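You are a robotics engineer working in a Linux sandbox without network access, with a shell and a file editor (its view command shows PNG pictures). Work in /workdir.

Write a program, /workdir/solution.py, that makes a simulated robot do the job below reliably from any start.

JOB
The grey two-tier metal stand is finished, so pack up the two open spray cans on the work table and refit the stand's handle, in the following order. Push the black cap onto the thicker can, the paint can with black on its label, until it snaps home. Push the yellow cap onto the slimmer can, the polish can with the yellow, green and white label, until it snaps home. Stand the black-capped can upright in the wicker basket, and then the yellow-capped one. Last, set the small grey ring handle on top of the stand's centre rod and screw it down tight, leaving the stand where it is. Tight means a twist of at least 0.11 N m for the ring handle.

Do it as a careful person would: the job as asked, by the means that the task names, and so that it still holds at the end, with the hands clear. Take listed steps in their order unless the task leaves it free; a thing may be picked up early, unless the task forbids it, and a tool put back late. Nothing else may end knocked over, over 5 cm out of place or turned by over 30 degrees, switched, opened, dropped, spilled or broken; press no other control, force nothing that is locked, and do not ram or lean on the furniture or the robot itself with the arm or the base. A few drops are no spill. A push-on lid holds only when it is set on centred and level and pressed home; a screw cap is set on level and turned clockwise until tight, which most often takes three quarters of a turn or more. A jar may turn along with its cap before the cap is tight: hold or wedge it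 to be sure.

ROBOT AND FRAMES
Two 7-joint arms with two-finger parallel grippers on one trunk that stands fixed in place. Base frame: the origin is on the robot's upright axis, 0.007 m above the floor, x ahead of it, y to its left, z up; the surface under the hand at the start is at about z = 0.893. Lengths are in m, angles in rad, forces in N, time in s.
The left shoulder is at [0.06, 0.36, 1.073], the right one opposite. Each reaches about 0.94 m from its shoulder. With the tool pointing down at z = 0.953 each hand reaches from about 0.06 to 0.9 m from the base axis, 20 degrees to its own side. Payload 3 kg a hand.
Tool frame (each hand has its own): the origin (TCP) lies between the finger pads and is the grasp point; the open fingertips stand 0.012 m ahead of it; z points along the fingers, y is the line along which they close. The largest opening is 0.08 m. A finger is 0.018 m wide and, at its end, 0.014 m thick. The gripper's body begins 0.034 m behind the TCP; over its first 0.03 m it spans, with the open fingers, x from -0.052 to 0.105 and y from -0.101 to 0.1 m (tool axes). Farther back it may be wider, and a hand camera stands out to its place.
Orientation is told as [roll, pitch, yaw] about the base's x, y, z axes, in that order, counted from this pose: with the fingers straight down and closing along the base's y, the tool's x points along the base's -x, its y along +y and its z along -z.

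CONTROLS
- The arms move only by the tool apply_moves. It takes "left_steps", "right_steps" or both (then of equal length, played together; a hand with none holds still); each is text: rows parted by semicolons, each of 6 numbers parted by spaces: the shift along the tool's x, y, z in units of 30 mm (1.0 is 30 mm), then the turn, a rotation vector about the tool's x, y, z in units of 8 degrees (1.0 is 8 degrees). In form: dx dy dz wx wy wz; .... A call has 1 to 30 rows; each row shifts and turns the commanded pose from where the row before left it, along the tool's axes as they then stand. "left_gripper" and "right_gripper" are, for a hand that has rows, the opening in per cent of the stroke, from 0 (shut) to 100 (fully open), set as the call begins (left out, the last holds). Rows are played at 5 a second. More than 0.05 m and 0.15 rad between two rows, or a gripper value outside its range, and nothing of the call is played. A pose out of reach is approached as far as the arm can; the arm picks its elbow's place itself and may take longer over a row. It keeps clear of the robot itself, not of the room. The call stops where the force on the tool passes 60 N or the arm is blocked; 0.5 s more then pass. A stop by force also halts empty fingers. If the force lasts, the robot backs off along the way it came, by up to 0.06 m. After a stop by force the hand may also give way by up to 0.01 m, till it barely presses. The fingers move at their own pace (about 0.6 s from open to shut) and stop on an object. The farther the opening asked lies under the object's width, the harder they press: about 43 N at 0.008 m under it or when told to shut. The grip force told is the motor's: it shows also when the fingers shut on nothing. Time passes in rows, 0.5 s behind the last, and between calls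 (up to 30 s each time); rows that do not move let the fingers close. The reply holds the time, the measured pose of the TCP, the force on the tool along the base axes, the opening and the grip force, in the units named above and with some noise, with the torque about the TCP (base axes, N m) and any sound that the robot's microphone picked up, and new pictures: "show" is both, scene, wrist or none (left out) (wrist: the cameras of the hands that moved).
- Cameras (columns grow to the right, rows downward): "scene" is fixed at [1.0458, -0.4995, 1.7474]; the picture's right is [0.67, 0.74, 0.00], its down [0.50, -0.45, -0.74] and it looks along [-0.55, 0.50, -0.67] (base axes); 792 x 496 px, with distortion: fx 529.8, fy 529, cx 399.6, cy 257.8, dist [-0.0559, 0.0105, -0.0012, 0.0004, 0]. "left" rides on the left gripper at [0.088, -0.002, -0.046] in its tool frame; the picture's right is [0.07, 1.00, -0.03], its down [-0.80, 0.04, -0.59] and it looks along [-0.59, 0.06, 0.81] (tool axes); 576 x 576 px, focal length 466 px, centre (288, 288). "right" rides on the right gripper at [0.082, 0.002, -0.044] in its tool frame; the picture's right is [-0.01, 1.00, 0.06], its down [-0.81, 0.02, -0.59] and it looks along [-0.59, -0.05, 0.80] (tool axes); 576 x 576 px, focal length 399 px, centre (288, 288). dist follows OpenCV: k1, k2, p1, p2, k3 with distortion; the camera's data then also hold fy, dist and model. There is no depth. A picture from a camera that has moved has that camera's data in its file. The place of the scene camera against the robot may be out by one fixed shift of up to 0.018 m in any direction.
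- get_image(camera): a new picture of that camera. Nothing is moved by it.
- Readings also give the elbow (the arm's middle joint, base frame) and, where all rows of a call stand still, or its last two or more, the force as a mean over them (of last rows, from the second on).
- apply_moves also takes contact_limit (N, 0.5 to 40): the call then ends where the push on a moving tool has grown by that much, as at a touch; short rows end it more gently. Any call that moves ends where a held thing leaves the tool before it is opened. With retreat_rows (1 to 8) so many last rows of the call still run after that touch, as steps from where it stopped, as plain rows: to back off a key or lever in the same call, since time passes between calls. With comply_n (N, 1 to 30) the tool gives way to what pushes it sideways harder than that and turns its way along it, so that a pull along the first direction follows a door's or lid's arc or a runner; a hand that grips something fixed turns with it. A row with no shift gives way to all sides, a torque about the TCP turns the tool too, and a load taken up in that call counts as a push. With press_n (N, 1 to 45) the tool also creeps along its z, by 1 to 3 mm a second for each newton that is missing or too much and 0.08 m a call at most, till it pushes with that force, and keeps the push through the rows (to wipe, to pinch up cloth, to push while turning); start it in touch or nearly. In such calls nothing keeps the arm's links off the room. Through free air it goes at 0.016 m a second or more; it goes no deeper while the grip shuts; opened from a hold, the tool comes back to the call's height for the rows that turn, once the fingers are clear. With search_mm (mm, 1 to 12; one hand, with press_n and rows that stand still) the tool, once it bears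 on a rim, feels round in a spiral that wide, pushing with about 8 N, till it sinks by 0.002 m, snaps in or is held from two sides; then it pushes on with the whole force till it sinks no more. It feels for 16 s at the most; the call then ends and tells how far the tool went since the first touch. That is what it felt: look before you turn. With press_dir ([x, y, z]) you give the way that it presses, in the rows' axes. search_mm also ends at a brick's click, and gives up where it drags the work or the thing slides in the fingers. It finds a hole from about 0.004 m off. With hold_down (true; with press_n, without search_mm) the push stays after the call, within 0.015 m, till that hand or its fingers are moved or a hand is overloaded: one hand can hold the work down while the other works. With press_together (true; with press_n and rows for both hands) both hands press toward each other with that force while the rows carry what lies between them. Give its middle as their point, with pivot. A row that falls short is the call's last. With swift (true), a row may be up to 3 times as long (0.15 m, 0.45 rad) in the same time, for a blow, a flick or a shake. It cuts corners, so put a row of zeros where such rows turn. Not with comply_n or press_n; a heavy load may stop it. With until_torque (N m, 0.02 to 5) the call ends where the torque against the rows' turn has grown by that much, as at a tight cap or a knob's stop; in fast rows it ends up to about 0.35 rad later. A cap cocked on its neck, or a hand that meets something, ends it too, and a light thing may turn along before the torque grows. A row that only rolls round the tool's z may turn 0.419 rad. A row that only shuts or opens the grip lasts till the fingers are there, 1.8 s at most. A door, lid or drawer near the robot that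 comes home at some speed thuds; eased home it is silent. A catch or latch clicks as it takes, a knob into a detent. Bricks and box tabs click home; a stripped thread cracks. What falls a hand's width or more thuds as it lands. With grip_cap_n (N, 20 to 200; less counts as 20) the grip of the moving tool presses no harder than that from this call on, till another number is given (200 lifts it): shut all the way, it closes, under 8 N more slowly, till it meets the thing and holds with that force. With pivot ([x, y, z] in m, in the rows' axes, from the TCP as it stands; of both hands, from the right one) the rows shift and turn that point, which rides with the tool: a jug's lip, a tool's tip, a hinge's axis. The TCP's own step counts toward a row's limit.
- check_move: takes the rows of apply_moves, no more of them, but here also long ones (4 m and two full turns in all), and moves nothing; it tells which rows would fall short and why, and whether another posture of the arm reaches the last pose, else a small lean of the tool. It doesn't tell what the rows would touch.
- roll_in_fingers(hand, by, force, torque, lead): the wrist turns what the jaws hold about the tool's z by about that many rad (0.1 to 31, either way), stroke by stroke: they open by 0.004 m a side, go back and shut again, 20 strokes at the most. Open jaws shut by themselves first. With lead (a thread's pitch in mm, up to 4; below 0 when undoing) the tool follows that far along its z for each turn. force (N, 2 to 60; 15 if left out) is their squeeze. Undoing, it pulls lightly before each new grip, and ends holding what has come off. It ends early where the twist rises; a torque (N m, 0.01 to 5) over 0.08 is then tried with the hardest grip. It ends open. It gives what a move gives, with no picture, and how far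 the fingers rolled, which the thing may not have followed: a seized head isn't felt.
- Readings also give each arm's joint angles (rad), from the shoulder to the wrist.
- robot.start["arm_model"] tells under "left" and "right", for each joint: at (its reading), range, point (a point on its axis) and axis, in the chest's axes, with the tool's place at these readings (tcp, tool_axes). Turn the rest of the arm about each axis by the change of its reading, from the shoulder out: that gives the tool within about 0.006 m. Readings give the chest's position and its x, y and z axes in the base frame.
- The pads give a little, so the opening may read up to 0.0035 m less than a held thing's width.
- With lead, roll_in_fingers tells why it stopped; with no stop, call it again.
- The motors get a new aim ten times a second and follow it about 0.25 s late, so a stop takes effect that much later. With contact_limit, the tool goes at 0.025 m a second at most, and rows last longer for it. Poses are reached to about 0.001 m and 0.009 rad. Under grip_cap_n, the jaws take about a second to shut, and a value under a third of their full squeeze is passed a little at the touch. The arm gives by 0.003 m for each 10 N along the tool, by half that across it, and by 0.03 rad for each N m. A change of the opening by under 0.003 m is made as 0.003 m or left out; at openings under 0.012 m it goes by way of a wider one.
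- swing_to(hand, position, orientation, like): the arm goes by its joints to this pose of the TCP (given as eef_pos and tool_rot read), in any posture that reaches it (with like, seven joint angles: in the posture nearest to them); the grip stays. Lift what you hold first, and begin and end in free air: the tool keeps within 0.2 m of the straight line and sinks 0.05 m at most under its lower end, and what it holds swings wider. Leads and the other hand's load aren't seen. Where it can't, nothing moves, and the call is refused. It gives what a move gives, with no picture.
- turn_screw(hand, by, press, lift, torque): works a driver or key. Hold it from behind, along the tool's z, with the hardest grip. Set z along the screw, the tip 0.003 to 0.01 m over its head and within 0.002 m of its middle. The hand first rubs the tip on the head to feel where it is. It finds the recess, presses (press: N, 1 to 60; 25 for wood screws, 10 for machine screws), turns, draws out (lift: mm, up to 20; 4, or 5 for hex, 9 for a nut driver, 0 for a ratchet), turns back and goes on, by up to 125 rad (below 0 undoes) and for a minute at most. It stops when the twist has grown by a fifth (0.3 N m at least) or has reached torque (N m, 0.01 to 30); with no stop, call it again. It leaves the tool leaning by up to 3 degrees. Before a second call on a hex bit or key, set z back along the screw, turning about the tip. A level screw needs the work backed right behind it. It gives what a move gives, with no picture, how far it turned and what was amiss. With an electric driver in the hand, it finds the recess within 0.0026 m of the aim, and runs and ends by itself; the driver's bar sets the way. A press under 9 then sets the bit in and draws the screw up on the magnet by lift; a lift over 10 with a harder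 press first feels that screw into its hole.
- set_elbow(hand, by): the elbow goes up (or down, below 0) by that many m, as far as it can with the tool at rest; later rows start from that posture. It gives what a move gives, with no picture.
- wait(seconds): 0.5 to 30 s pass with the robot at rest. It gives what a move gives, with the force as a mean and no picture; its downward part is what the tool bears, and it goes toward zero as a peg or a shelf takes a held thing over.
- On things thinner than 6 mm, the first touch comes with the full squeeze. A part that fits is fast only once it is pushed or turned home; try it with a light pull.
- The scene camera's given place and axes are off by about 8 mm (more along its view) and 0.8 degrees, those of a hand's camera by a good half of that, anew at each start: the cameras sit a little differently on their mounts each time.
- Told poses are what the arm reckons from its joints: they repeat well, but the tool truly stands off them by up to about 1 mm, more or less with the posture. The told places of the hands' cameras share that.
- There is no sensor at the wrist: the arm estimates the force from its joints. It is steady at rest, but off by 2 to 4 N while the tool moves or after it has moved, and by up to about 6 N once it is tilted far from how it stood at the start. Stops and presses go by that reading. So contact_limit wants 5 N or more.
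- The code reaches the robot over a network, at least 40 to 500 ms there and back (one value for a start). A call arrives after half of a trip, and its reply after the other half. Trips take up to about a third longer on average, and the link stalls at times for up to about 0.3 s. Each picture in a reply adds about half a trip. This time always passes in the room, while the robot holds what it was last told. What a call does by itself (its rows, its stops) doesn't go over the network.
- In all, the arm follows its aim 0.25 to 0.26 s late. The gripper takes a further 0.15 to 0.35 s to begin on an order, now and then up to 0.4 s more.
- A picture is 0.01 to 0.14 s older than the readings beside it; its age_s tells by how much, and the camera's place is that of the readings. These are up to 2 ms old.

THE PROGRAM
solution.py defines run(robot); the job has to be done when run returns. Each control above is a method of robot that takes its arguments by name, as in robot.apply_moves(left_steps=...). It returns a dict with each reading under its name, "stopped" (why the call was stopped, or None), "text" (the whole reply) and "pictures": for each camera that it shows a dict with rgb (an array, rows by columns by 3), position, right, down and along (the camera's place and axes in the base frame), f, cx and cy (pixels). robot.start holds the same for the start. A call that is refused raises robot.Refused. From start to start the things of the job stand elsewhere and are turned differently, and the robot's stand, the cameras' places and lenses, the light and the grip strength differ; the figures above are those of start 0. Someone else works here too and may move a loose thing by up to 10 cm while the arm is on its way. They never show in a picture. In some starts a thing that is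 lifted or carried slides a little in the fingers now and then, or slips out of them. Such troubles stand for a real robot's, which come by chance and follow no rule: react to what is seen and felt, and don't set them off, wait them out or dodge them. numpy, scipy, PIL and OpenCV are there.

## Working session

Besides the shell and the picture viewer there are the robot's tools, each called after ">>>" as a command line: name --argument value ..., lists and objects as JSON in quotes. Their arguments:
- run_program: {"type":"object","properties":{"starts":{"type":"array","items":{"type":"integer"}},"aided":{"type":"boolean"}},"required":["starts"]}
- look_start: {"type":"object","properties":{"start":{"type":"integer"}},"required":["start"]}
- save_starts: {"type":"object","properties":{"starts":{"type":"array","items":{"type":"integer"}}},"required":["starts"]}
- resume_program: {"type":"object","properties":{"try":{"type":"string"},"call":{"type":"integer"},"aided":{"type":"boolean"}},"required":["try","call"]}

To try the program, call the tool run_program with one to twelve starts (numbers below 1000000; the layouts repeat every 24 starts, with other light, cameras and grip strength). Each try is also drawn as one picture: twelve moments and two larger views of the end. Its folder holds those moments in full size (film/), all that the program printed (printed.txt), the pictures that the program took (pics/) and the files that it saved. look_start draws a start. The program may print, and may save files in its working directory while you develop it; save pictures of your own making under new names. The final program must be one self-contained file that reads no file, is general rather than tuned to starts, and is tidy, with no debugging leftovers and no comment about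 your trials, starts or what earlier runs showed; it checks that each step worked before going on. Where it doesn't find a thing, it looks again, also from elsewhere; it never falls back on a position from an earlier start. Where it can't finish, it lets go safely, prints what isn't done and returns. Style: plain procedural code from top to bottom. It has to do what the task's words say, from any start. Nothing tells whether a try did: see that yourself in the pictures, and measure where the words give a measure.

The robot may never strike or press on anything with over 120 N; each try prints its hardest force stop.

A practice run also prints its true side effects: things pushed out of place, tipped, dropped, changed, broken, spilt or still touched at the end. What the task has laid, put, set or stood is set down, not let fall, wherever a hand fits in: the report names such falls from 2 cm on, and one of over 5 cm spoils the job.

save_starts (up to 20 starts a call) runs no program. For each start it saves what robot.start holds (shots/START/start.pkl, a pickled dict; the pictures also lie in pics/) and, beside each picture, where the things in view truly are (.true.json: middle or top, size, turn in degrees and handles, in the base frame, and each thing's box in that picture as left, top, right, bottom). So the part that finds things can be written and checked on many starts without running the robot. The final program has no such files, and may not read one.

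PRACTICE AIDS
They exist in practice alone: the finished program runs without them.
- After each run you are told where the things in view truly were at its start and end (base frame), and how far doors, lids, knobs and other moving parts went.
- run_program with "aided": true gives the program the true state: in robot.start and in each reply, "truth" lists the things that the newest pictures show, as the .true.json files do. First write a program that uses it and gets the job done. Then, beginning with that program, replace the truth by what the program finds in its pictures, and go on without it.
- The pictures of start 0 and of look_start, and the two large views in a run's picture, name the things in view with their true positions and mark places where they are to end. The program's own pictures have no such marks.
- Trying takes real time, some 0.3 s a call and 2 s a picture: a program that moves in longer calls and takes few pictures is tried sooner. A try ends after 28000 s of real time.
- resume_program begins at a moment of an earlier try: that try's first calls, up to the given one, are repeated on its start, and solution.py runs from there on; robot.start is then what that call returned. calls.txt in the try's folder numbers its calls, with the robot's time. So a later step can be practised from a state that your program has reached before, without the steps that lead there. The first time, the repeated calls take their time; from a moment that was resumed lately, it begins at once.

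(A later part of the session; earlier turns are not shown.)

```bash
cd /workdir && cat parts/50_look.py; cat dev/l.sh dev/at.sh dev/t_case.py dev/ed.py dev/mk.sh
```

```text
# ---------------------------------------------------------------- looking

# Poses high above the table from which the two cameras see all of it: x, y, height, lean ahead, spin.
SURVEY = {"left": [(0.36, 0.4, 0.52, -0.1, 0.0), (0.5, 0.44, 0.52, 0.0, -1.2), (0.66, 0.32, 0.49, 0.7, -3.0),
                   (0.6, 0.12, 0.48, 0.3, -0.8), (0.42, 0.05, 0.48, 0.0, 0.9)],
          "right": [(0.4, -0.1, 0.48, 0.0, 0.7), (0.6, -0.55, 0.5, 0.35, 1.5), (0.64, -0.36, 0.48, 0.75, 2.9),
                    (0.4, -0.52, 0.52, -0.1, 0.0), (0.46, -0.26, 0.5, -0.15, -0.8)]}


def high_pose(x, y, height, lean, spin):
    return np.array([x, y, WORLD["table"] + height]), oriented([0, -lean, 0], spin)


def park(hand):
    """Bring the hand up beside its shoulder, and the arm into its usual posture."""
    rest = high_pose(0.34, 1.15 * shoulder(hand)[1], 0.5, 0.0, 0.0)
    if np.linalg.norm(pose(hand)[0] - rest[0]) > 0.02:
        travel(hand, [[rest]])
    if np.abs(read(hand, "joint angles")[[2, 4]]).max() > 0.3:
        act("swing_to", hand=hand, position=read(hand, "eef_pos").tolist(),
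            orientation=read(hand, "tool_rot").tolist(), like=[0, -0.3, 0, 1.6, 0, 1.9, 0])


def look(*hands):
    """Views from these hands as they stand, at rest."""
    pictures = play({hand: still(1) for hand in hands}, show="wrist")["pictures"]
    return [make_view(hand, pictures[hand]) for hand in hands]


def unhidden(view, thing):
    """The view without the pixels where its own hand's load or the other arm hides a thing."""
    view = dict(view, open=view["open"].copy())
    if view["hand"] in STATE["held"] and view["hand"] != holder(thing["name"]):
        load = held_thing(view["hand"])
        points = whole_outline(load, view)[0]
        cover(view, to_base(load, points + 0.002 * unit(points - points.mean(axis=0))))
    for *middle, radius in arm_balls(other_hand(view["hand"])):
        away, depth = np.linalg.norm(middle - view["position"]), (middle - view["position"]) @ view["axes"][:, 2]
        if away < np.linalg.norm(middle_of(thing) - view["position"]) and depth > 0.5 * away:
            centre = project(view, np.array(middle)).astype(int).tolist()
            cv2.circle(view["open"], centre, int(view["f"] * (radius + 0.003) / depth), 0.0, -1)
    return view


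def hidden_share(hand, eye, targets):
    """The share of these points that the other arm or a thing hides from eye."""
    lines = eye + (targets - eye) * np.linspace(0.1, 1 - 0.05 / np.linalg.norm(targets[0] - eye), 25)[:, None, None]
    balls = arm_balls(other_hand(hand))
    gaps = [distance_to(thing, lines) for thing in all_but()]
    gaps.append((np.linalg.norm(lines[:, :, None] - balls[:, :3], axis=-1) - balls[:, 3]).min(axis=2))
    return np.mean(np.min(gaps, axis=(0, 1)) < 0.005)


def point_camera(hand, target, eyes, tall=0.0):
    """Bring the camera to the handiest of these places from which it sees a target of this height."""
    rolls, targets = np.arange(0.1, 6.3, np.pi / 6), target + np.outer(np.linspace(-0.5, 0.5, 7), UP * tall)
    poses = [tool_for(STATE["mount"][hand], {"position": eye, "axes": frame(target - eye, heading(roll))})
             for eye in eyes for roll in rolls]
    gaps, spares = margins(hand, poses, loaded_hand(hand), all_but())
    costs = np.repeat([3 * hidden_share(hand, eye, targets) + 2 * np.linalg.norm(eye - target) for eye in eyes], 12)
    costs += effort(hand, poses) + [np.linalg.norm(at[0] - pose(hand)[0]) for at in poses]
    travel(hand, [[poses[k]] for k in np.argsort(costs) if gaps[k] > 0.04 and spares[k] > 0.005])


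def watch(hand, target, distances, slopes):
    """Both hands' views, after bringing the other hand's camera to see target from the side if it can."""
    towards = bearing(shoulder(other_hand(hand)) - target)
    eyes = [target + away * unit(heading(towards + angle) + slope * UP)
            for angle in (-0.7, -0.35, 0.0, 0.35, 0.7) for away in distances for slope in slopes]
    with contextlib.suppress(RuntimeError):
        point_camera(other_hand(hand), target, eyes, 0.2)
    return look(*HANDS)


def survey():
    """Views of the whole table from both hands."""
    views = []
    for stops in zip(SURVEY["left"], SURVEY["right"]):
        rows = {hand: rows_through(hand, [high_pose(*stop)], 0.04, 0.14) + still(1) for hand, stop in zip(HANDS, stops)}
        reply = play(rows, show="wrist")
        if reply["stopped"]:
            raise RuntimeError("the look round the table was stopped: %s" % reply["stopped"])
        views += [make_view(hand, reply["pictures"][hand]) for hand in HANDS]
    return views


def remember(thing):
    thing = WORLD["things"][thing["name"]] = dict(thing, cost=0.0)
    WORLD["lost"].pop(thing["name"], None)
    return thing


def lose(name):
    WORLD["lost"][name] = WORLD["things"].pop(name)


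def candidates(name, views, area):
    """Where the views seem to show a thing. A can or cap may also have fallen over, above all one that is lost."""
    sized = [thing for thing in [*WORLD["lost"].values(), *all_but()] if thing["name"].split()[0] == name.split()[0]]
    scale = sized[0]["scale"] if sized else 1.0 if name == "stand" else None
    found = find_standing(name, views, area, scale)
    if "colour" in SHAPES[name] and not (found and found[0]["merit"] > (0.85 if WORLD["lost"] else 0.55)):
        thing = make_thing(name, np.zeros(3), scale=scale if sized else 1.0)
        found += find_fallen(thing, views, area) + (find_leaning(thing, views, area) if "capped" in name else [])
    return found


def seek(name, views, area=WORK_AREA):
    """Look for a thing in these views, and remember it if it is there."""
    found = [find_basket(views)] if name == "basket" else candidates(name, views, area)
    cap = name.replace("capped can", "cap")
    if cap != name and cap not in STATE["done"]:
        found += candidates(name.replace("capped ", ""), views, area)
    found = [thing for thing in found if thing and thing["merit"] > 0.55]
    if not found:
        return
    best = max(found, key=lambda thing: thing["merit"])
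    remember(right_way_round(best, views))
    if best["name"] != name:
        WORLD["lost"][cap] = dict(WORLD["lost"].pop(name), name=cap)
        raise RuntimeError("the %s has come off its can" % cap)


def first_look():
    """Measure the table and the cameras, and find the things of the job and the paint tin."""
    views = look(*HANDS) + survey()
    if not calibrate(views):
        raise RuntimeError("the table's height could not be measured")
    for view in views[-2:]:
        STATE["mount"][view["hand"]] = in_frame({key: view[key] for key in ("position", "axes")}, pose(view["hand"]))
    names = ("basket", "stand", "tin", "yellow can", "black can", "yellow cap", "black cap", "ring")
    for name in names:
        seek(name, views)
    for name in names:
        if name != "tin":
            known(name)
    STATE["done"].add("look")


def refit(thing, views):
    """The thing fitted anew near its known pose, or None if the views don't show it there."""
    reaches = (0.003, 0.002, 0.002, 0.0015) if thing["name"] == "ring" else (0.005, 0.004, 0.003, 0.002)
    fitted = fit_outline(thing, [unhidden(view, thing) for view in views], SLIDE + SPIN, reaches)
    fitted["merit"] = backing(fitted, 1)
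    return fitted if fitted["merit"] > (0.6 if thing["name"] == "stand" else 0.4) else None


def confirm(name, views):
    """See that a thing is where it is thought to be, or give up the step."""
    thing = refit(known(name), views)
    if not thing:
        lose(name)
        raise RuntimeError("the %s is not where it should be" % name)
    if np.sum(remember(right_way_round(thing, views))["axes"] * thing["axes"]) < 2.85:
        raise RuntimeError("the %s lies another way round" % name)
    return known(name)


def look_round(middle):
    """Views of a place on the table from high up on several sides, by the nearer of the free hands."""
    hand = min(HANDS, key=lambda side: np.linalg.norm(shoulder(side) - middle) + 9 * (side in STATE["held"]))
    for side in HANDS:
        if side not in STATE["held"] and pose(side)[0][2] < WORLD["table"] + 0.3:
            rise(side, WORLD["table"] + 0.33 - pose(side)[0][2])
    if other_hand(hand) not in STATE["held"]:
        park(other_hand(hand))
    towards, views = bearing(shoulder(hand) - middle), []
    for sideways in (-0.2, 0.0, 0.2):
        eyes = [middle + heading(towards) * nearer + heading(towards + np.pi / 2) * sideways + UP * height
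                for nearer in (0.2, 0.3, 0.42) for height in (0.44, 0.5)]
        with contextlib.suppress(RuntimeError):
            point_camera(hand, middle + UP * 0.05, eyes)
            views += look(hand)
    return views


def known(name):
    """A thing's pose; if that isn't known, it is searched for, first where it was last and then all over."""
    places = [(0.62, -0.15), (0.62, 0.2), (0.85, 0.0), (0.85, -0.35), (0.6, -0.55), (0.7, 0.4)]
    if name in WORLD["lost"]:
        last = WORLD["lost"][name]["position"][:2]
        places = [last] + sorted(places, key=lambda place: np.linalg.norm(place - last))
    for place in places:
        if name in WORLD["things"]:
            break
        middle = np.append(place, WORLD["table"])
        views = look_round(middle)
        if views:
            seek(name, views, around(middle, 0.28))
    if name not in WORLD["things"]:
        raise LookupError("the %s was not found" % name)
    return WORLD["things"][name]


def measure_basket():
    """Look down into the basket from over its corners, which shows how it leans; gives these views."""
    basket = known("basket")
    middle, views = to_base(basket, UP * 0.12), []
    park("left")
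    for corner in ((1, 1), (1, -1), (-1, -1), (-1, 1)):
        offset = basket["axes"] @ np.append(np.multiply(corner, 0.1), 0)
        inward = heading(bearing(shoulder("right") - middle))
        eyes = [middle + offset + UP * height + inward * nearer for height in (0.34, 0.4) for nearer in (0.03, 0.08)]
        point_camera("right", middle, eyes)
        views += look("right")
    basket = fit_basket(basket, views, ()) if "fresh" in basket else None
    if not basket or basket["merit"] < 0.75:
        basket = find_basket(views)
    if not basket or np.linalg.norm(to_base(basket, UP * 0.12) - middle) > 0.15:
        lose("basket")
        raise RuntimeError("the basket is not where it should be")
    remember(dict(basket, fresh=True))
    return views


#!/bin/bash
# usage: l.sh rundir [from [to]] : compact log
d=$(ls -d /workdir/runs/*$1 | tail -1)
awk -v a=${2:-0} -v b=${3:-9999} '{ if ($1 ~ /^[0-9]+$/) n=$1; if (n>=a && n<=b) print }' $d/log.txt | if [ -z "$Q" ]; then sed 's/ q \[[^]]*\]//'; else cat; fi | sed 's/^ *//; s/-0\([] ]\)/0\1/g' | grep -E -v "${X:-^$}"
#!/bin/bash
# usage: at.sh run pattern before after
f=$(ls -d /workdir/runs/*$1 | tail -1)/log.txt; n=$(grep -n -E "$2" $f | sed -n "${5:-1}p" | cut -d: -f1)
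sed -n "$((n-$3)),$((n+$4))p" $f | if [ -z "$Q" ]; then sed 's/ q \[[^]]*\]//'; else cat; fi | sed 's/^ *//; s/-0\([] ]\)/0\1/g; s/go<go_by_stages<//; s/hand out of reach, approached as far as the arm can/OOR/' | grep -E -v "${X:-^$}" | cut -c1-${W:-190}
# usage: t_case.py run "name" "calls" "statement"
from t_pack import *
from pv import restore,rundir
V=[]
for n in eval(sys.argv[3]): V+=list(restore(rundir(sys.argv[1]),n).values())
name=sys.argv[2]
if name not in WORLD['things']: seek(name,V,around(WORLD['lost'][name]['position'],0.28))
t=time.time()
try: exec(sys.argv[4])
except RuntimeError as e: S.append('FAIL %s'%e)
print(*S,'%.1fs'%(time.time()-t))
def sub(p,a,b,n=1):
    p=_p(p); s=open(p).read(); assert a in s,(p,a); open(p,'w').write(s.replace(a,b) if n==0 else s.replace(a,b,n))
def cut(p,a,b,new):
    p=_p(p); s=open(p).read(); i=s.index(a); j=s.index(b,i+1) if b else len(s); open(p,'w').write(s[:i]+new+s[j:])
def _p(p):
    import glob
    return glob.glob('/workdir/parts/%s_*.py'%p)[0] if isinstance(p,int) else p
#!/bin/bash
cd /workdir; cat parts/*.py dev/trace.py "$@" > solution.py; python3 -m py_compile solution.py
```

```bash
cd /workdir && dev/l.sh 047_start122 0 135 | cut -c1-200 | grep -v "^[0-9]* apply.*survey" | tail -120
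```

```text
remember: black cap [561 -110 908] m0.84 s1.041  
remember: ring [557 175 913] m0.83 s1.000  
take black cap r c1.5 t30 r c1.5 t30
8 t57 go<go_by_stages<travel l [340 415 1406] [0 0 0] F [1 1 1] Tz0.06 w80.0
9 t60 park<take<take l [340 414 1406] [0 0 0] F [-1 0 0] Tz0.10 w80.0
11 t67 go<go_by_stages<travel r [546 -180 1117] [17 -16 67] F [-1 -1 0] Tz-0.07 w80.0
12 t71 go<go_by_stages<travel r [577 -151 1018] [0 -30 110] F [1 0 1] Tz0.13 w80.0
13 t72 look<take<take r [577 -151 1018] [0 -30 110] F [1 0 1] Tz0.13 w80.0
remember: black cap [562 -110 908] m0.98 s1.041 err[1.1 0.4 0.9] tilt 0.0/0 
14 t73 go<take<take r [573 -143 1005] [0 -30 109] F [2 0 0] Tz0.29 w80.0
15 t76 take<take<fetch_cap r [562 -110 945] [0 -30 108] F [2 0 0] Tz0.14 w80.0
16 t78 set_fingers<take<take r [562 -110 945] [0 -30 108] F [2 0 0] Tz0.14 w68.2
17 t79 go<take<take r [559 -112 958] [0 -30 109] F [2 0 -2] Tz0.07 w68.2
19 t84 go<go_by_stages<travel r [905 -230 1171] [0 -30 20] F [0 1 -2] Tz0.23 w68.2
21 t89 go<go_by_stages<travel l [767 -3 1192] [-17 -37 -39] F [0 3 2] Tz-0.03 w80.0
22 t90 look<watch<set_cap_on r [905 -230 1171] [0 -30 20] F [0 1 -2] Tz0.16 w68.2
measure_load: [18.7 0.0 32.5] sup 0 | black cap [905 -230 1134] m-1.00 s1.041 err[-1.5 0.0 1.2] tilt 0.1/0 
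remember: black can [906 -229 908] m0.72 s1.041 err[0.6 0.0 1.1] tilt 0.0/0 
23 t92 go<set_cap_on<cap_can r [906 -229 1140] [0 -30 20] F [0 1 -1] Tz0.31 w68.2
24 t94 touch_down<set_cap_on<cap_can r [906 -229 1111] [0 -30 20] F [1 0 -1] Tz0.33 w68.2
25 t97 touch_down<set_cap_on<cap_can r [906 -229 1100] [0 -30 20] F [2 2 0] Tz0.29 w68.2 STOP 9 (right hand): touch
26 t98 check_load<touch_down<set_cap_on r [906 -229 1100] [0 -30 20] F [1 2 0] Tz0.29 w68.2
27 t99 set_fingers<let_go<set_cap_on r [906 -229 1100] [0 -30 20] F [1 1 -1] Tz0.30 w80.0
28 t101 let_go<set_cap_on<cap_can r [897 -232 1117] [0 -30 20] F [1 1 -3] Tz0.09 w80.0
29 t102 let_go<set_cap_on<cap_can r [868 -243 1169] [0 -30 20] F [0 0 -2] Tz0.11 w80.0
remember: black capped can [906 -229 908] m0.72 s1.041 err[0.6 0.0 1.1] tilt 0.0/0 
30 t103 look<set_cap_on<cap_can r [869 -243 1169] [0 -30 20] F [0 0 -2] Tz0.10 w80.0
remember: black capped can [907 -229 908] m0.93 s1.041 err[-0.4 -0.2 1.1] tilt 0.0/0 
31 t105 set_fingers<snap_cap<cap_can r [869 -243 1169] [0 -30 20] F [0 0 -2] Tz0.11 w0.0
33 t107 go<go_by_stages<travel r [907 -229 1150] [0 -30 9] F [0 0 -2] Tz0.11 w0.0
34 t108 touch_down<snap_cap<cap_can r [907 -230 1143] [0 -30 10] F [0 0 -2] Tz0.09 w0.0
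35 t111 touch_down<snap_cap<cap_can r [906 -230 1131] [0 -30 10] F [0 0 -1] Tz0.23 w0.0 STOP 9 (right hand): touch
36 t114 press<snap_cap<cap_can r [906 -230 1129] [0 -32 10] F [3 1 25] Tz0.20 w0.0 heard: snap
37 t116 snap_cap<cap_can r [907 -230 1152] [0 -30 10] F [0 1 -3] Tz0.03 w0.0
38 t118 set_fingers<snap_cap<cap_can r [907 -230 1152] [0 -30 10] F [0 1 -3] Tz0.03 w79.8
take yellow cap r c1.4 t-45 r c1.4 t-45
40 t123 go<go_by_stages<travel l [340 414 1408] [0 0 0] F [1 0 0] Tz0.05 w80.0
42 t131 go<go_by_stages<travel r [632 -62 1129] [-26 16 61] F [0 0 -2] Tz0.10 w79.8
43 t135 go<go_by_stages<travel r [543 62 1005] [0 45 100] F [0 -2 1] Tz0.00 w79.8
44 t136 look<take<take r [544 62 1005] [0 45 100] F [0 -2 0] Tz0.06 w79.8
remember: yellow cap [553 3 908] m1.00 s1.006 err[0.2 1.1 1.5] tilt 0.0/0 
45 t138 go<take<take r [545 52 994] [0 45 100] F [0 -1 1] Tz0.19 w79.8
46 t141 take<take<fetch_cap r [553 2 944] [0 45 100] F [1 0 0] Tz0.19 w79.8
47 t143 set_fingers<take<take r [553 3 944] [0 45 100] F [0 -1 1] Tz0.20 w53.8
48 t144 go<take<take r [550 0 958] [0 45 100] F [0 -1 -1] Tz0.01 w53.8
50 t149 go<go_by_stages<travel r [890 -94 1182] [0 45 170] F [0 0 -2] Tz0.26 w53.8
52 t155 go<go_by_stages<travel l [815 79 1182] [14 -38 -79] F [1 1 2] Tz-0.17 w80.0
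53 t156 look<watch<set_cap_on r [890 -94 1181] [0 45 170] F [0 1 -3] Tz0.17 w53.8
measure_load: [-26.3 0.0 26.3] sup 0 | yellow cap [890 -94 1145] m-1.00 s1.006 err[-0.1 0.3 0.7] tilt 0.1/0 
remember: yellow can [891 -94 908] m0.80 s1.006 err[0.1 -0.9 1.4] tilt 0.0/0 
54 t159 go<set_cap_on<cap_can r [892 -94 1152] [0 45 170] F [0 0 -2] Tz0.23 w57.6
55 t161 touch_down<set_cap_on<cap_can r [892 -94 1124] [0 45 170] F [0 0 -2] Tz0.31 w57.8
56 t164 touch_down<set_cap_on<cap_can r [891 -95 1113] [0 45 170] F [0 0 -2] Tz0.34 w57.7 STOP 10 (right hand): touch
57 t165 check_load<touch_down<set_cap_on r [891 -95 1113] [0 45 170] F [0 0 -2] Tz0.33 w57.7
58 t166 set_fingers<let_go<set_cap_on r [891 -94 1113] [0 45 170] F [-1 0 -3] Tz0.39 w79.7
59 t168 let_go<set_cap_on<cap_can r [877 -91 1127] [0 45 170] F [1 1 -2] Tz0.24 w79.7
60 t169 let_go<set_cap_on<cap_can r [835 -84 1169] [0 45 170] F [0 0 -2] Tz0.17 w79.7
remember: yellow capped can [891 -94 908] m0.80 s1.006 err[0.1 -0.9 1.4] tilt 0.0/0 
61 t170 look<set_cap_on<cap_can r [835 -84 1169] [0 45 170] F [0 0 -2] Tz0.14 w79.7
remember: yellow capped can [892 -95 908] m0.98 s1.006 err[-0.2 -0.1 1.4] tilt 0.0/0 
63 t176 go<go_by_stages<travel l [340 414 1408] [0 0 0] F [1 0 0] Tz-0.03 w80.0
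64 t177 set_fingers<snap_cap<cap_can r [835 -84 1169] [0 45 170] F [0 0 -1] Tz0.08 w0.0
66 t179 go<go_by_stages<travel r [888 -95 1162] [0 45 175] F [0 0 -1] Tz0.21 w0.0
67 t180 touch_down<snap_cap<cap_can r [888 -95 1153] [0 45 175] F [-1 1 -2] Tz0.23 w0.0
68 t183 touch_down<snap_cap<cap_can r [888 -94 1143] [0 45 175] F [0 1 0] Tz0.13 w0.0 STOP 10 (right hand): touch
69 t185 press<snap_cap<cap_can r [886 -93 1143] [-1 47 175] F [0 1 25] Tz0.22 w0.0
70 t188 press<snap_cap<cap_can r [885 -93 1141] [-1 48 175] F [1 0 45] Tz0.28 w0.0 heard: snap
71 t190 snap_cap<cap_can r [890 -94 1147] [0 45 175] F [0 0 -2] Tz0.22 w0.0
72 t192 set_fingers<snap_cap<cap_can r [890 -94 1147] [0 45 175] F [0 0 -2] Tz0.24 w79.7
74 t199 go<go_by_stages<travel r [792 -228 1217] [-29 3 92] F [1 1 -1] Tz0.06 w79.7
75 t206 go<go_by_stages<travel r [653 -416 1314] [5 -5 -24] F [0 0 0] Tz0.01 w79.7
76 t208 go<go_by_stages<travel r [613 -471 1343] [2 3 -58] F [1 1 0] Tz0.13 w79.7
77 t209 look<measure_basket<set_in_basket r [613 -471 1343] [2 3 -58] F [1 1 -1] Tz0.13 w79.7
79 t216 go<go_by_stages<travel r [643 -503 1321] [-13 16 89] F [1 0 0] Tz0.01 w79.7
80 t221 go<go_by_stages<travel r [657 -517 1311] [17 26 160] F [-1 1 -1] Tz0.27 w79.7
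81 t222 look<measure_basket<set_in_basket r [657 -517 1311] [17 26 160] F [-1 1 -1] Tz0.27 w79.7
83 t226 go<go_by_stages<travel r [607 -608 1339] [-6 15 88] F [0 -1 -1] Tz0.08 w79.7
84 t227 look<measure_basket<set_in_basket r [607 -608 1339] [-6 15 88] F [0 -1 -1] Tz0.07 w79.7
86 t232 go<go_by_stages<travel r [532 -555 1365] [1 1 2] F [1 1 0] Tz0.05 w79.7
87 t233 look<measure_basket<set_in_basket r [532 -555 1364] [1 1 2] F [1 1 0] Tz0.06 w79.7
remember: basket [648 -577 926] m1.00 s1.106 err[-0.3 -0.1 -1.3] tilt 6.0/6 
take black capped can r c7.4 t30 r c7.5 t30
89 t241 go<go_by_stages<travel r [871 -251 1173] [0 -30 29] F [2 0 -4] Tz0.09 w79.7
90 t242 look<take<take r [871 -251 1174] [0 -30 29] F [2 0 -4] Tz0.07 w79.7
remember: black capped can [906 -230 908] m0.96 s1.041 err[-1.3 -0.6 1.1] tilt 0.0/0 
91 t244 go<take<take r [876 -249 1161] [0 -30 32] F [0 0 -2] Tz0.23 w79.7
92 t247 take<take<make_room r [905 -230 1098] [0 -30 32] F [0 1 -2] Tz0.03 w79.7
93 t249 set_fingers<take<take r [906 -230 1098] [0 -30 32] F [0 0 -2] Tz0.09 w68.8
94 t250 go<take<take r [902 -231 1113] [0 -30 32] F [0 1 -2] Tz0.01 w68.8 heard: pop
96 t252 go<go_by_stages<travel r [814 -184 1139] [0 -30 33] F [0 0 -2] Tz0.11 w0.0 heard: thud STOP 5 (right hand): the held thing left the tool
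97 t254 check_load<go<go_by_stages r [814 -184 1139] [0 -30 33] F [1 0 -2] Tz0.17 w0.0
98 t255 set_fingers<check_load<go r [814 -184 1139] [0 -30 33] F [1 0 -3] Tz0.17 w80.0
PRINT Trying again, since the black capped can slipped out of the fingers.
99 t257 rise<look_round<known r [814 -184 1237] [0 -30 33] F [1 1 -3] Tz0.15 w80.0 heard: thud, thud
101 t263 go<go_by_stages<travel r [646 -90 1309] [15 -2 -50] F [0 0 -2] Tz0.05 w80.0
102 t264 look<look_round<known r [646 -90 1309] [15 -2 -50] F [0 0 -2] Tz0.07 w80.0
104 t268 go<go_by_stages<travel r [603 -209 1309] [-7 -4 26] F [0 1 -1] Tz0.07 w80.0
105 t269 look<look_round<known r [603 -209 1308] [-7 -4 26] F [0 0 -2] Tz0.09 w80.0
107 t273 go<go_by_stages<travel r [680 -339 1303] [-14 0 83] F [1 1 -1] Tz0.13 w80.0
108 t274 look<look_round<known r [680 -339 1303] [-14 0 83] F [1 1 -1] Tz0.14 w80.0
remember: black can [907 -228 908] m0.70 s1.041 err[0.6 0.1 1.1] tilt 0.0/0 
PRINT Trying again, since the black cap has come off its can.
110 t308 go<go_by_stages<travel r [657 -167 1308] [7 -12 -9] F [1 0 -1] Tz0.05 w80.0
111 t312 go<go_by_stages<travel r [646 -90 1310] [15 -1 -49] F [0 0 -1] Tz0.14 w80.0
112 t312 look<look_round<known r [646 -90 1310] [15 -1 -49] F [0 0 -1] Tz0.12 w80.0
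114 t317 go<go_by_stages<travel r [603 -211 1308] [-6 -4 26] F [1 1 0] Tz0.06 w80.0
115 t318 look<look_round<known r [603 -210 1308] [-6 -4 26] F [1 1 0] Tz0.05 w80.0
117 t321 go<go_by_stages<travel r [680 -338 1304] [-14 1 83] F [1 0 -3] Tz0.07 w80.0
118 t322 look<look_round<known r [680 -338 1304] [-14 1 83] F [1 0 -3] Tz0.07 w80.0
120 t331 go<go_by_stages<travel r [634 -194 1320] [0 -10 -30] F [0 1 -2] Tz0.00 w80.0
121 t332 look<look_round<known r [634 -194 1320] [0 -10 -30] F [0 1 -2] Tz0.00 w80.0
123 t334 go<go_by_stages<travel r [641 -342 1312] [2 -5 2] F [1 1 0] Tz0.04 w80.0
124 t335 look<look_round<known r [641 -341 1312] [2 -5 2] F [1 1 0] Tz0.01 w80.0
126 t340 go<go_by_stages<travel r [676 -471 1297] [-20 4 80] F [0 0 -1] Tz0.23 w80.0
127 t341 look<look_round<known r [676 -471 1298] [-20 4 80] F [0 0 -1] Tz0.24 w80.0
129 t352 go<go_by_stages<travel r [589 40 1322] [12 -9 -21] F [1 -1 -2] Tz0.15 w80.0
130 t353 look<look_round<known r [589 39 1323] [12 -9 -21] F [1 -1 -2] Tz0.15 w80.0
132 t360 go<go_by_stages<travel r [637 -59 1304] [-16 0 51] F [1 1 0] Tz0.19 w80.0
133 t360 look<look_round<known r [637 -59 1304] [-16 0 51] F [0 1 0] Tz0.19 w80.0
135 t364 go<go_by_stages<travel r [735 -182 1296] [-23 6 109] F [-1 0 -1] Tz0.05 w80.0
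```

```bash
cd /workdir && cat dev/t_pack.py dev/packall.sh; cat dev/trace.py
```

```text
from t_plan import *
def first(p): return d(p[0]) if p else 'NONE'
S=[]; AT={}
def ftake(name,plans):
    S.append('%s:%s'%(name[0]+name[-3:],first(plans))); 
    if not plans: raise RuntimeError
    h=plans[0]['hand']; AT[h]=plans[0]['pose']
    STATE['held'][h]=plans[0]['grip']; del WORLD['things'][name]; return h
def fset(h,pl):
    g=STATE['held'].pop(h); w=ways_to_hold(h,g,pl,all_but()); c=carrying_costs(h,[AT[h]],w)[0]; at=w[c.argmin()][1]
    th=remember(from_frame(g,at)); S.append('->'+str(np.round(th['position'][:2],2))+' tw%.1f>%.1f b%.1f>%.1f'%tuple(np.ravel(arm_shape(h,[AT[h],at])[1][:2])))
data.take=ftake; data.set_down=fset
def seq():
    TH=WORLD['things']
    for c in('black','yellow'):
        STATE['held'].pop(fetch_cap(c)); remember(dict(TH.pop(c+' can'),name=c+' capped can'))
    for c in('black','yellow'):
        name=c+' capped can'; S.append('|')
        ftake(name, make_room(lambda: packing_plans(known(name)), name, 4.8))
        fset('right',basket_places(STATE['held']['right']))
    S.append('| hub '+first(hub_plans(TH['ring'])))
    if not any(plan["cost"] < 2.0 for plan in hub_plans(known("ring"))): lay_ring_ready()
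    STATE['held']={'right':hub_grip()}; m=meeting_places(); STATE['held']={}; S.append('meet%d %s'%(len(m),m[0][0]-UP*WORLD['table']))
if __name__=='__main__':
  for i in eval(sys.argv[1]):
    T=world(i); S.clear(); t=time.time(); STATE.setdefault('done',set())
    try: seq()
    except RuntimeError: pass
    print('%2d'%i,*S,'%.1fs'%(time.time()-t),flush=True)
#!/bin/bash
cd /workdir/dev; (python3 t_pack.py "range(12)" > ../tmp/a.txt &  python3 t_pack.py "range(36,48)" > ../tmp/b.txt; wait); cat ../tmp/a.txt ../tmp/b.txt | sed 's/->\[[^]]*\] //g; s/| hub.*meet/| meet/; s/ \+/ /g; s/.cap:. c[0-9.]* t[-0-9]* //g'


# ================= dev tracing (not part of the final program)
import pickle as _pk, time as _tm, traceback as _tb, sys as _sys, re as _re
_LOG=open('log.txt','w'); _N={'call':0,'pic':0,'truth':{}}
np.set_printoptions(precision=4,suppress=True,linewidth=220)
def _log(*a): print(*a,file=_LOG,flush=True)
def _f(v,k=1000): return '['+' '.join('%.0f'%(x*k) for x in np.ravel(v))+']'
def _g(v,k=1000): return '['+' '.join('%.1f'%(x*k) for x in np.ravel(v))+']'
def _truths(r):
    T={}
    for t in r.get('truth',[]) or []:
        n=t['name']
        if n=='lid': n='black cap' if t['size'][2]/t['size'][0]<0.85 else 'yellow cap'
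        if 'top' in t: n='floor'
        T[{'spray can':'black can','furniture polish can':'yellow can','two-tier stand':'stand','wicker basket':'basket','ring handle':'ring','white paint lid':'tin'}.get(n,n)]=t
    return T
def _who():
    f=_sys._getframe(2); names=[]
    while f and f.f_code.co_name!='run':
        if f.f_code.co_name not in('play','move','act','w','<listcomp>'): names.append(f.f_code.co_name)
        f=f.f_back
    return '<'.join(names[:3])
_act=act
def act(control,**a):
    r=_act(control,**a); _N['call']+=1
    hs=[h for h in HANDS if h+'_steps' in a or a.get('hand')==h] or list(STATE['held']) or ['right']
    extra=[l.split(';')[0].replace('stopped in row','STOP').replace('the force on the tool changed by as much as was asked','touch')[:150] if l.startswith('stopped') else l[:150] for l in r['text'].split('\n') if not l.startswith(('left_','right_','chest','t:')) and 'joints allow' not in l]
    if r.get('pictures'):
        _N['truth'].update(_truths(r)); _N['pic']+=1
        _pk.dump({'reading':r,'world':WORLD,'state':{k:v for k,v in STATE.items() if k not in('robot','reading')}},open('p%03d.pkl'%_N['call'],'wb'))
    for h in hs[-1:] if len(hs)>1 else hs:
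        _log('%3d t%.0f %s %s'%(_N['call'],r['t'],_who(),h[0]),_f(r[h+'_eef_pos']),_f(r[h+'_tool_rot'],57.3),'F',_f(r[h+'_contact_force'],1),'Tz%.2f w%.1f'%(r[h+'_wrist_torque'][2],1000*r[h+'_width']),'q',_f(r[h+'_joint angles'],10),*extra)
    return r
def _err(th):
    n=th['name'].replace('capped ',''); t=_N['truth'].get(n)
    if not t: return ''
    if n=='basket': return 'err'+_g(to_base(th,UP*0.008)-_N['truth']['floor']['top'])+' tilt %.1f/%s'%(np.degrees(np.arccos(th['axes'][2,2])),t['tilt'])
    c=to_base(th,np.array([0.0065,0,0]) if n=='ring' else UP*SHAPES[n]['height']/2)
    return 'err'+_g(c-t['centre'])+' tilt %.1f/%s'%(np.degrees(np.arccos(np.clip(-th['axes'][2,0] if n=='ring' else th['axes'][2,2],-1,1))),t['tilt'])
def _desc(th): return 'None' if not th else '%s %s m%.2f s%.3f %s'%(th['name'],_f(th['position']),th.get('merit',-1),th['scale'][2],_err(th))
def _wrap(name,after):
    if name not in globals(): return
    f=globals()[name]
    def w(*a,**k):
        t=_tm.process_time(); r=f(*a,**k); s=after(r,*a); t=_tm.process_time()-t
        if s or t>3: _log('      %s:'%name,s,'(%.1fs)'%t if t>1 else '')
        return r
    globals()[name]=w
_wrap('remember',lambda r,*a:'' if _sys._getframe(2).f_code.co_name=='helpful_move' else _desc(r))
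_wrap('backing',lambda r,th,*a:'%s %.2f'%(th['name'],r) if r<0.5 and _sys._getframe(2).f_code.co_name=='refit' else '')
def _reach(r,*a):
    _N['call']+=1
    return '' if r else 'NO '+_f(a[1][-1][0])+_f(a[1][-1][1][:,2],100)+_f(a[1][-1][1][:,0],100)
_wrap('in_reach',_reach)
_wrap('route',lambda r,*a:'' if r else 'NO')
_take=take
def take(name,plans):
    _log('      take',name,*['%s c%.1f t%.0f'%(p['hand'][0],p['cost'],np.degrees(np.arccos(-p['pose'][1][2,2]-1e-12))*-np.sign(p['pose'][1][2,0])) for p in plans[:2]])
    return _take(name,plans)
def _held(r,hand,*a):
    q=STATE['held'][hand]
    return '%s sup %s | '%(_g(q['position']),np.round(q.get('support',0),2))+_desc(r)
_wrap('measure_load',_held); _wrap('measure_ring',_held)
_wrap('thread_holds',lambda r,*a:str(r))
_print=print
def print(*a,**k):
    if 'file' not in k: _print('PRINT',*a,file=_LOG,flush=True)
    if 'file' not in k and _sys.exc_info()[0] in (KeyError,IndexError): _print(_tb.format_exc()[-900:],file=_LOG,flush=True)
    _print(*a,**k)
_run=run
def run(robot):
    _N['truth'].update(_truths(robot.start))
    try: _run(robot)
    except (KeyError,IndexError): _log(_tb.format_exc()[-900:]); print(_tb.format_exc()[-150:])
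    except (RuntimeError,LookupError) as e: print('ERROR',e)
    except Exception: _log(_tb.format_exc()[-900:]); print(_tb.format_exc()[-150:])
    _log('cpu %.0f'%_tm.process_time())
```

```bash
cd /workdir/dev && python3 t_case.py 047_start122 "black capped can" "[87]" "
can=known(name)
p=packing_plans(can); print('plans',[(round(x['cost'],2),x['grip']['cost']) for x in p[:6]])
for g in side_grips(can):
    picks=ways_to_hold('right',g,spun(can),all_but(name)); ways=ways_to_hold('right',g,basket_places(can),all_but(name))
    print(g['cost'],[round(x[0],2) for x in picks[:4]],[(round(x[0],2),round(x[2]['cost'],2)) for x in ways[:4]])
print(WORLD['things']['basket']['axes'][2], WORLD['things']['basket']['scale'])
"; python3 t_case.py 047_start122 "black can" "[13]" "
can=dict(known(name),name='black capped can')
p=packing_plans(can,('black can','black cap','yellow cap')); print('plans',[(round(x['cost'],2),x['grip']['cost']) for x in p[:6]])
print(WORLD['things']['basket']['axes'][2], WORLD['things']['basket']['scale'], WORLD['things']['basket']['position'])
"
```

```text
plans []
0.0 [] []
0.5 [] [(np.float64(2.87), np.float64(0.63)), (np.float64(5.29), np.float64(3.5))]
1.5 [] [(np.float64(2.59), np.float64(0.63)), (np.float64(2.59), np.float64(0.58)), (np.float64(3.11), np.float64(1.28)), (np.float64(3.15), np.float64(0.81))]
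[-0.0993  0.0259  0.9947] [1.0458 1.0974 1.1112]
0.6s
plans []
[-0.0993  0.0259  0.9947] [1.0458 1.0974 1.1112] [ 0.6485 -0.5771  0.9251]
0.2s
```

```bash
cd /workdir && cat parts/25_room.py; grep -l "heard:.*pop" runs/0[34]*/log.txt | wc -l; grep "heard:.*pop" runs/0[34]*/log.txt | sed 's/ q \[[^]]*\]//' | cut -c1-200
```

```text
# ---------------------------------------------------------------- room and reach

LEVEL_TURN = 1.8


def other_hand(hand):
    return HANDS[hand == "left"]


def all_but(*names):
    return [thing for name, thing in WORLD["things"].items() if name not in names]


def near_edge():
    """The x from which on the table is surely there."""
    return np.percentile(WORLD["bare"][:, 0], 3)


def outside(one, other):
    """Distance to a box, from how far a point lies beyond two of its sides; below zero inside it."""
    return np.hypot(np.maximum(one, 0), np.maximum(other, 0)) + np.minimum(np.maximum(one, other), 0)


def distance_to(thing, points):
    """How far points lie outside a thing; below zero inside it."""
    x, y, z = np.moveaxis((points - thing["position"]) @ thing["axes"] / thing["scale"], -1, 0)
    if thing["name"] == "basket":
        out, level = outside(np.abs(x) - BASKET_CORE[0], np.abs(y) - BASKET_CORE[1]), np.clip(z, 0.0, 0.123)
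        return np.minimum(np.hypot(out - 0.013 - 0.16 * level, z - level) - 0.008, outside(out - 0.015, z - 0.008))
    out = np.hypot(x, y)
    return np.min([outside(out - radius, np.maximum(bottom - z, z - top))
                   for radius, bottom, top in np.array(SHAPES[thing["name"]]["solid"]) / 1000], axis=0)


def block(low, high, counts, radius=0.0):
    """Balls (x, y, z, radius) on a lattice from one corner to the other."""
    steps = [np.linspace(a, b, count) for a, b, count in zip(low, high, counts)]
    return np.stack(np.meshgrid(*steps, [radius]), axis=-1).reshape(-1, 4)


PALM = block((-0.021, -0.05, -0.034), (0.021, 0.05, -0.034), (7, 15, 1))
HAND_BODY = np.vstack([block((-0.016, -0.093, -0.085), (0.016, 0.093, -0.043), (3, 13, 3), 0.009),
                       [(-0.04, 0, -0.055, 0.02), (0.05, 0, -0.07, 0.018), (0.09, 0, -0.055, 0.023)],
                       block((0, -0.068, -0.12), (0, 0.068, -0.12), (1, 2, 1), 0.027),
                       block((0, 0, -0.245), (0, 0, -0.12), (1, 1, 6), 0.047)])


def hand_balls(opening):
    """The hand and wrist as balls in the tool's frame."""
    inner = opening / 2
    finger = np.vstack([block((-0.009, inner, 0.0), (0.009, inner + 0.014, 0.012), (2, 2, 2)),
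                        block((-0.01, inner, -0.03), (0.01, inner + 0.026, -0.015), (2, 3, 2))])
    return np.vstack([finger, finger * [1, -1, 1, 1], HAND_BODY])


def thing_balls(thing):
    """Points on a thing's outside, as balls without size."""
    rings = [heading(angle) * radius + UP * height
             for radius, bottom, top in np.array(SHAPES[thing["name"]]["solid"][:1]) / 1000
             for height in np.linspace(bottom, top, 2 + int((top - bottom) / 0.025))
             for angle in np.arange(0, 6.2, np.pi / 6)]
    return np.column_stack([to_base(thing, np.array(rings)), np.zeros(len(rings))])


def shoulder(hand):
    reading = STATE["reading"]
    return np.array(reading["chest position"]) + STATE["model"][hand]["point"][0] @ np.array(reading["chest axes"])


def lean_and_spin(hand, position, axes):
    """An orientation as a lean away from straight down and a spin about the upright that the wrist can take."""
    lean = unit(np.cross(-UP, axes[:, 2])) * np.arccos(np.clip(-axes[2, 2], -1, 1))
    middle = bearing(position - 0.2 * axes[:, 2] - shoulder(hand)) + wrist_middle(hand)
    return lean, middle + wrap(bearing(-turn(-lean) @ axes[:, 0]) - middle)


def wrist_middle(hand):
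    model = STATE["model"][hand]
    return np.sign(model["axis"][6, 2]) * model["range"][6].mean()


def oriented(lean, spin):
    return turn(lean) @ turn(UP * spin) @ DOWNWARD


def dot(a, b):
    return np.sum(a * b, axis=-1, keepdims=True)


def angle_about(axis, start, end):
    return np.arctan2(dot(np.cross(start, end), axis), dot(start, end))[..., 0]


def arm_shape(hand, poses, elbow_way=UP):
    """The arm with its elbow pointing this way, for each pose of the tool.

    Gives its links as balls, the twist, bend and spin of its wrist, and how far (m) it stays within its reach.
    The balls are larger where the wrist is nearly straight, since its place is less sure there.
    """
    upper, lower, start = 0.3266, 0.3928, shoulder(hand)
    positions, axes = map(np.array, zip(*poses))
    along = axes[..., 2]
    back = positions - 0.207 * along
    outward = unit((back - start) * [1, 1, 0])
    crank = usual = outward - (along - UP) * dot(outward, along) / (1.000001 - along[:, 2:])
    for _ in range(3):
        wrist = back - 0.088 * crank
        span, line = np.linalg.norm(wrist - start, axis=1, keepdims=True), unit(wrist - start)
        over = unit(elbow_way - line * dot(line, elbow_way))
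        dip = np.arccos(np.clip((span ** 2 + lower ** 2 - upper ** 2) / (2 * span * lower), -1, 1))
        forearm = line * np.cos(dip + 0.212) - over * np.sin(dip + 0.212)
        across = forearm - dot(forearm, along) * along
        crank = unit(across + usual * np.maximum(0.7 - np.sqrt(dot(across, across)), 0))
    elbow = wrist - lower * (line * np.cos(dip) - over * np.sin(dip))
    sideways, hinge = np.cross(over, line), np.cross(crank, along)
    twist, bend = angle_about(forearm, sideways, hinge), angle_about(hinge, forearm, along)
    spin = wrap(angle_about(-along, crank, -axes[..., 0]) - wrist_middle(hand))
    spare = np.min([0.718 - span[:, 0], span[:, 0] - 0.26, dot(wrist - start, outward)[:, 0] - 0.12,
                    (2.4 - abs(twist)) / 10, (1.6 - abs(bend - 1.3)) / 10, (2.7 - abs(spin)) / 10], axis=0)
    middles = [elbow - 0.05 * sideways, elbow + 0.05 * sideways, wrist + 0.04 * crank]
    middles += [wrist - np.sign(start[1]) * inward * hinge - behind * forearm for inward, behind in
                ((0, 0), (0.045, 0), (0.088, 0), (0.078, 0.07), (0.058, 0.14), (0.01, 0.2), (0, 0.26), (0, 0.32))]
    radii = np.outer(0.058 + 0.12 * np.maximum(0.75 - bend, 0), np.ones(len(middles)))
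    return np.dstack([np.stack(middles, axis=1), radii]), (twist, bend, spin), spare


def effort(hand, poses):
    """How awkward each pose is for the arm, how far the hand has to spin for it, and how like a missed one it is."""
    _, (twist, bend, spin), spare = arm_shape(hand, [*poses, pose(hand)])
    lean = np.arccos(np.clip([-axes[2, 2] for _, axes in poses], -1, 1))
    strain = 0.25 * abs(twist) + np.maximum(abs(bend - 1.6) - 0.7, 0) + 0.03 * spin ** 2
    missed = [sum(side == hand and np.linalg.norm(at[0] - position) < 0.1 and np.sum(at[1] * axes) > 2.75
                  for side, at in STATE["missed"]) for position, axes in poses]
    return 0.25 * lean + missed + (strain + 0.05 * abs(spin - spin[-1]) + 15 * np.maximum(0.035 - spare, 0))[:-1]


def placed(balls, poses):
    """Balls in the tool's frame as they lie in the base frame, for each pose of the tool."""
    positions, axes = map(np.array, zip(*poses))
    return np.dstack([positions[:, None] + balls[:, :3] @ axes.transpose(0, 2, 1),
                      np.tile(balls[:, 3], (len(poses), 1))])


def wrist_place(hand):
    return arm_chain(hand, read(hand, "joint angles"))[0][5]


def arm_as_it_is(hand, poses):
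    """The arm's balls for each pose of the tool, if the elbow goes on pointing as it does now."""
    return arm_shape(hand, poses, read(hand, "elbow") - 0.55 * shoulder(hand) - 0.45 * wrist_place(hand))[0]


def arm_balls(hand):
    """A hand and its arm as they stand, as balls in the base frame."""
    at = [pose(hand)]
    upper = np.vstack([np.linspace(shoulder(hand), end, 6) for end in (read(hand, "elbow"), shoulder(hand) - UP * 0.25)])
    return np.vstack([np.insert(upper, 3, 0.075, axis=1), placed(hand_balls(read(hand, "width")), at)[0],
                      arm_as_it_is(hand, at)[0]])


def ball_gaps(balls):
    """How far each ball in the base frame is from the things and the table."""
    gaps = [distance_to(thing, balls[..., :3]) for thing in all_but()] + [balls[..., 2] - WORLD["table"]]
    return np.min(gaps, axis=0) - balls[..., 3]


def margins(hand, poses, balls, things, other_arm=True):
    """For each pose of a hand, the gap between it and all around it, and its spare reach.

    balls are the hand and its load in the tool's frame. Fingertips and loads may come down to the table.
    The table beyond the stand is taken to be full of tall things.
    """
    arms, _, spare = arm_shape(hand, poses)
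    both = np.hstack([placed(balls, poses), arms])
    points, radii = both[..., :3], both[..., 3]
    above = points[..., 2] - WORLD["table"]
    gaps = [np.where(radii > 0, above, 0.03 + 8 * above)] + [distance_to(thing, points) for thing in things]
    if "stand" in WORLD["things"]:
        beyond = max(0.6, WORLD["things"]["stand"]["position"][1] + 0.16)
        gaps.append(np.maximum(np.maximum(beyond - points[..., 1], 0.3 - points[..., 0]), above - 0.55))
    gap = (np.min(gaps, axis=0) - radii).min(axis=1)
    if other_arm:
        few, arm = both[:, ::-2], arm_balls(other_hand(hand))[::-2]
        apart = np.linalg.norm(few[:, :, None, :3] - arm[:, :3], axis=-1) - few[:, :, None, 3] - arm[:, 3]
        gap = np.minimum(gap, apart.min(axis=(1, 2)) - 0.02)
    return gap, spare


def between(hand, start, end, step, sweep):
    """Poses on the straight way from start to end, with the end but not the start.

    Where the two differ mainly by a turn about the upright, the tool's lean turns along, so that a load stays level.
    """
    (lean, spin), (end_lean, end_spin) = lean_and_spin(hand, *start), lean_and_spin(hand, *end)
    along = UP * (end_spin - spin)
    along *= abs(end_spin - spin) < LEVEL_TURN and np.linalg.norm(end_lean - turn(along) @ lean) < 0.25
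    change = turn(-along) @ end_lean - lean
    angle = np.linalg.norm(change) + abs(end_spin - spin)
    count = int(np.ceil(max(1.0, np.linalg.norm(end[0] - start[0]) / step, angle / sweep)))
    return [(start[0] + k * (end[0] - start[0]),
             oriented(turn(k * along) @ (lean + k * change), spin + k * (end_spin - spin)))
            for k in np.arange(1, count + 1) / count]


def detours(start, end):
    """Pairs of places by which to go from start to end."""
    top = max(start[2], end[2])
    ways = [(start, end)] + [(start + UP * (level - start[2]), end + UP * (level - end[2]))
                             for level in top + np.arange(0, 0.42, 0.025)]
    chance = np.random.default_rng(0)
    for size in np.linspace(0.03, 0.22, 260):
        first, last = (place + size * (chance.normal(size=3) * [1, 1, 0] + UP * chance.uniform(0, 1.6))
                       for place in (start, end))
        ways.append([(first, last), (first, first), (last, last), (first, end + (first - end) * UP)][len(ways) % 4])
    return ways


def route_cost(hand, places, room, wanted):
    """Short, low and roomy ways are cheap. For a load it counts more to stay low and well over the table."""
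    cost = np.linalg.norm(np.diff(places, axis=0) * [1, 1, 2], axis=1).sum() + 0.6 * (room < 0.02)
    if hand not in STATE["held"]:
        return cost + 30 * (wanted - room)
    overhang = min(places[0][0], places[-1][0], near_edge() + 0.12) - min(place[0] for place in places)
    return cost + 7 * (wanted - room) + 10 * max(overhang, 0)


def route(hand, start, end, balls, wanted):
    """Poses that lead a hand from start to end, if it can be with the room that is wanted; None if there are none."""
    (first_gap, last_gap), spare = margins(hand, [start, end], balls, all_but())
    if last_gap < -0.003:
        return None
    ways = itertools.product(detours(start[0], end[0]), (wanted, 0.027, 0.012))
    for (first, last), room in sorted(ways, key=lambda way: route_cost(hand, [start[0], *way[0], end[0]], way[1], wanted)):
        stops = [start, (first, start[1]), (last, end[1]), end]
        for leg in (1, 0, 2):
            poses = between(hand, stops[leg], stops[leg + 1], 0.025, 0.25)
            gaps, spares = margins(hand, poses, balls, all_but())
            gone, left = (np.array([np.linalg.norm(at[0] - tip[0]) for at in poses]) for tip in (start, end))
            needed = np.minimum(room, np.minimum(first_gap + 5 * room * gone, last_gap + 5 * room * left) - 0.006)
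            needed = np.maximum(needed, min(first_gap, last_gap, 0.006) - 0.001)
            if np.any(gaps < needed) or spares.min() < min(0.0, spare.min()) - 0.002:
                break
        else:
            return stops[1:]
    return None


17
runs/031_start50/log.txt:170 t415 touch_down<set_in_basket<pack_can r [713 -562 1107] [-2 65 -112] F [-0 -1 -5] Tz-0.33 w57.4 heard: pop
runs/031_start60/log.txt:162 t388 go<travel<hover r [486 -297 1049] [-2 76 28] F [5 -1 -5] Tz0.07 w59.5 heard: pop
runs/032_start50/log.txt:  1 t415 _run r [714 -563 1107] [-3 66 -112] F [-1 -2 -4] Tz-0.25 w57.4 heard: pop
runs/033_start61/log.txt:109 t252 go<travel<hover r [682 -285 1264] [-20 82 -91] F [-1 -0 -1] Tz-0.06 w20.0 heard: pop, thud STOP 14 (right hand): the held thing left the tool
runs/033_start62/log.txt:150 t338 go<travel<hover r [789 -236 1353] [0 72 -102] F [1 3 2] Tz0.02 w5.5 heard: pop, thud, thud, thud STOP 13 (right hand): the held thing left the tool
runs/033_start63/log.txt: 86 t216 go<travel<hover r [463 -328 1149] [1 78 -30] F [-1 3 1] Tz0.31 w64.3 heard: pop
runs/033_start65/log.txt:144 t356 go<travel<hover r [670 -394 1158] [0 67 72] F [1 -1 -4] Tz-0.01 w53.7 heard: pop
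runs/034_start69/log.txt:135 t337 go<travel<hover r [625 -138 1191] [0 76 113] F [-1 2 -3] Tz-0.22 w61.2 heard: pop
runs/035_start75/log.txt:280 t661 go<go<travel l [503 -38 1110] [-5 -14 -61] F [1 2 -0] Tz-0.06 w57.6 heard: pop
runs/036_start79/log.txt: 58 t171 set_fingers<let_go<set_cap_on r [647 89 1087] [0 0 80] F [-2 0 1] Tz-0.08 w80.0 heard: pop
runs/037_start92/log.txt: 58 t159 set_fingers<let_go<set_cap_on r [642 -127 1090] [-0 0 80] F [-1 2 3] Tz0.20 w80.0 heard: pop
runs/040_start14/log.txt:209 t502 go<travel<hover r [754 -437 1219] [7 69 -111] F [2 -2 1] Tz0.57 w0.0 heard: pop, thud STOP 18 (right hand): the held thing left the tool
runs/040_start22/log.txt:107 t244 set_fingers<take<take r [446 -18 1035] [1 74 97] F [-0 0 1] Tz0.09 w60.4 heard: pop
runs/041_start30/log.txt: 78 t200 set_fingers<let_go<set_cap_on l [658 170 1109] [0 -0 -70] F [-1 0 0] Tz0.09 w80.1 heard: pop
runs/045_start110/log.txt: 43 t122 set_fingers<let_go<set_cap_on r [767 -238 1069] [0 -0 90] F [-1 -0 0] Tz0.10 w79.8 heard: pop
runs/045_start111/log.txt: 57 t158 check_load<touch_down<set_cap_on r [836 21 1109] [-0 45 170] F [-0 -0 1] Tz-0.04 w60.1 heard: pop
runs/047_start122/log.txt: 94 t250 go<take<take r [902 -231 1113] [0 -30 32] F [0 1 -2] Tz0.01 w68.8 heard: pop
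```

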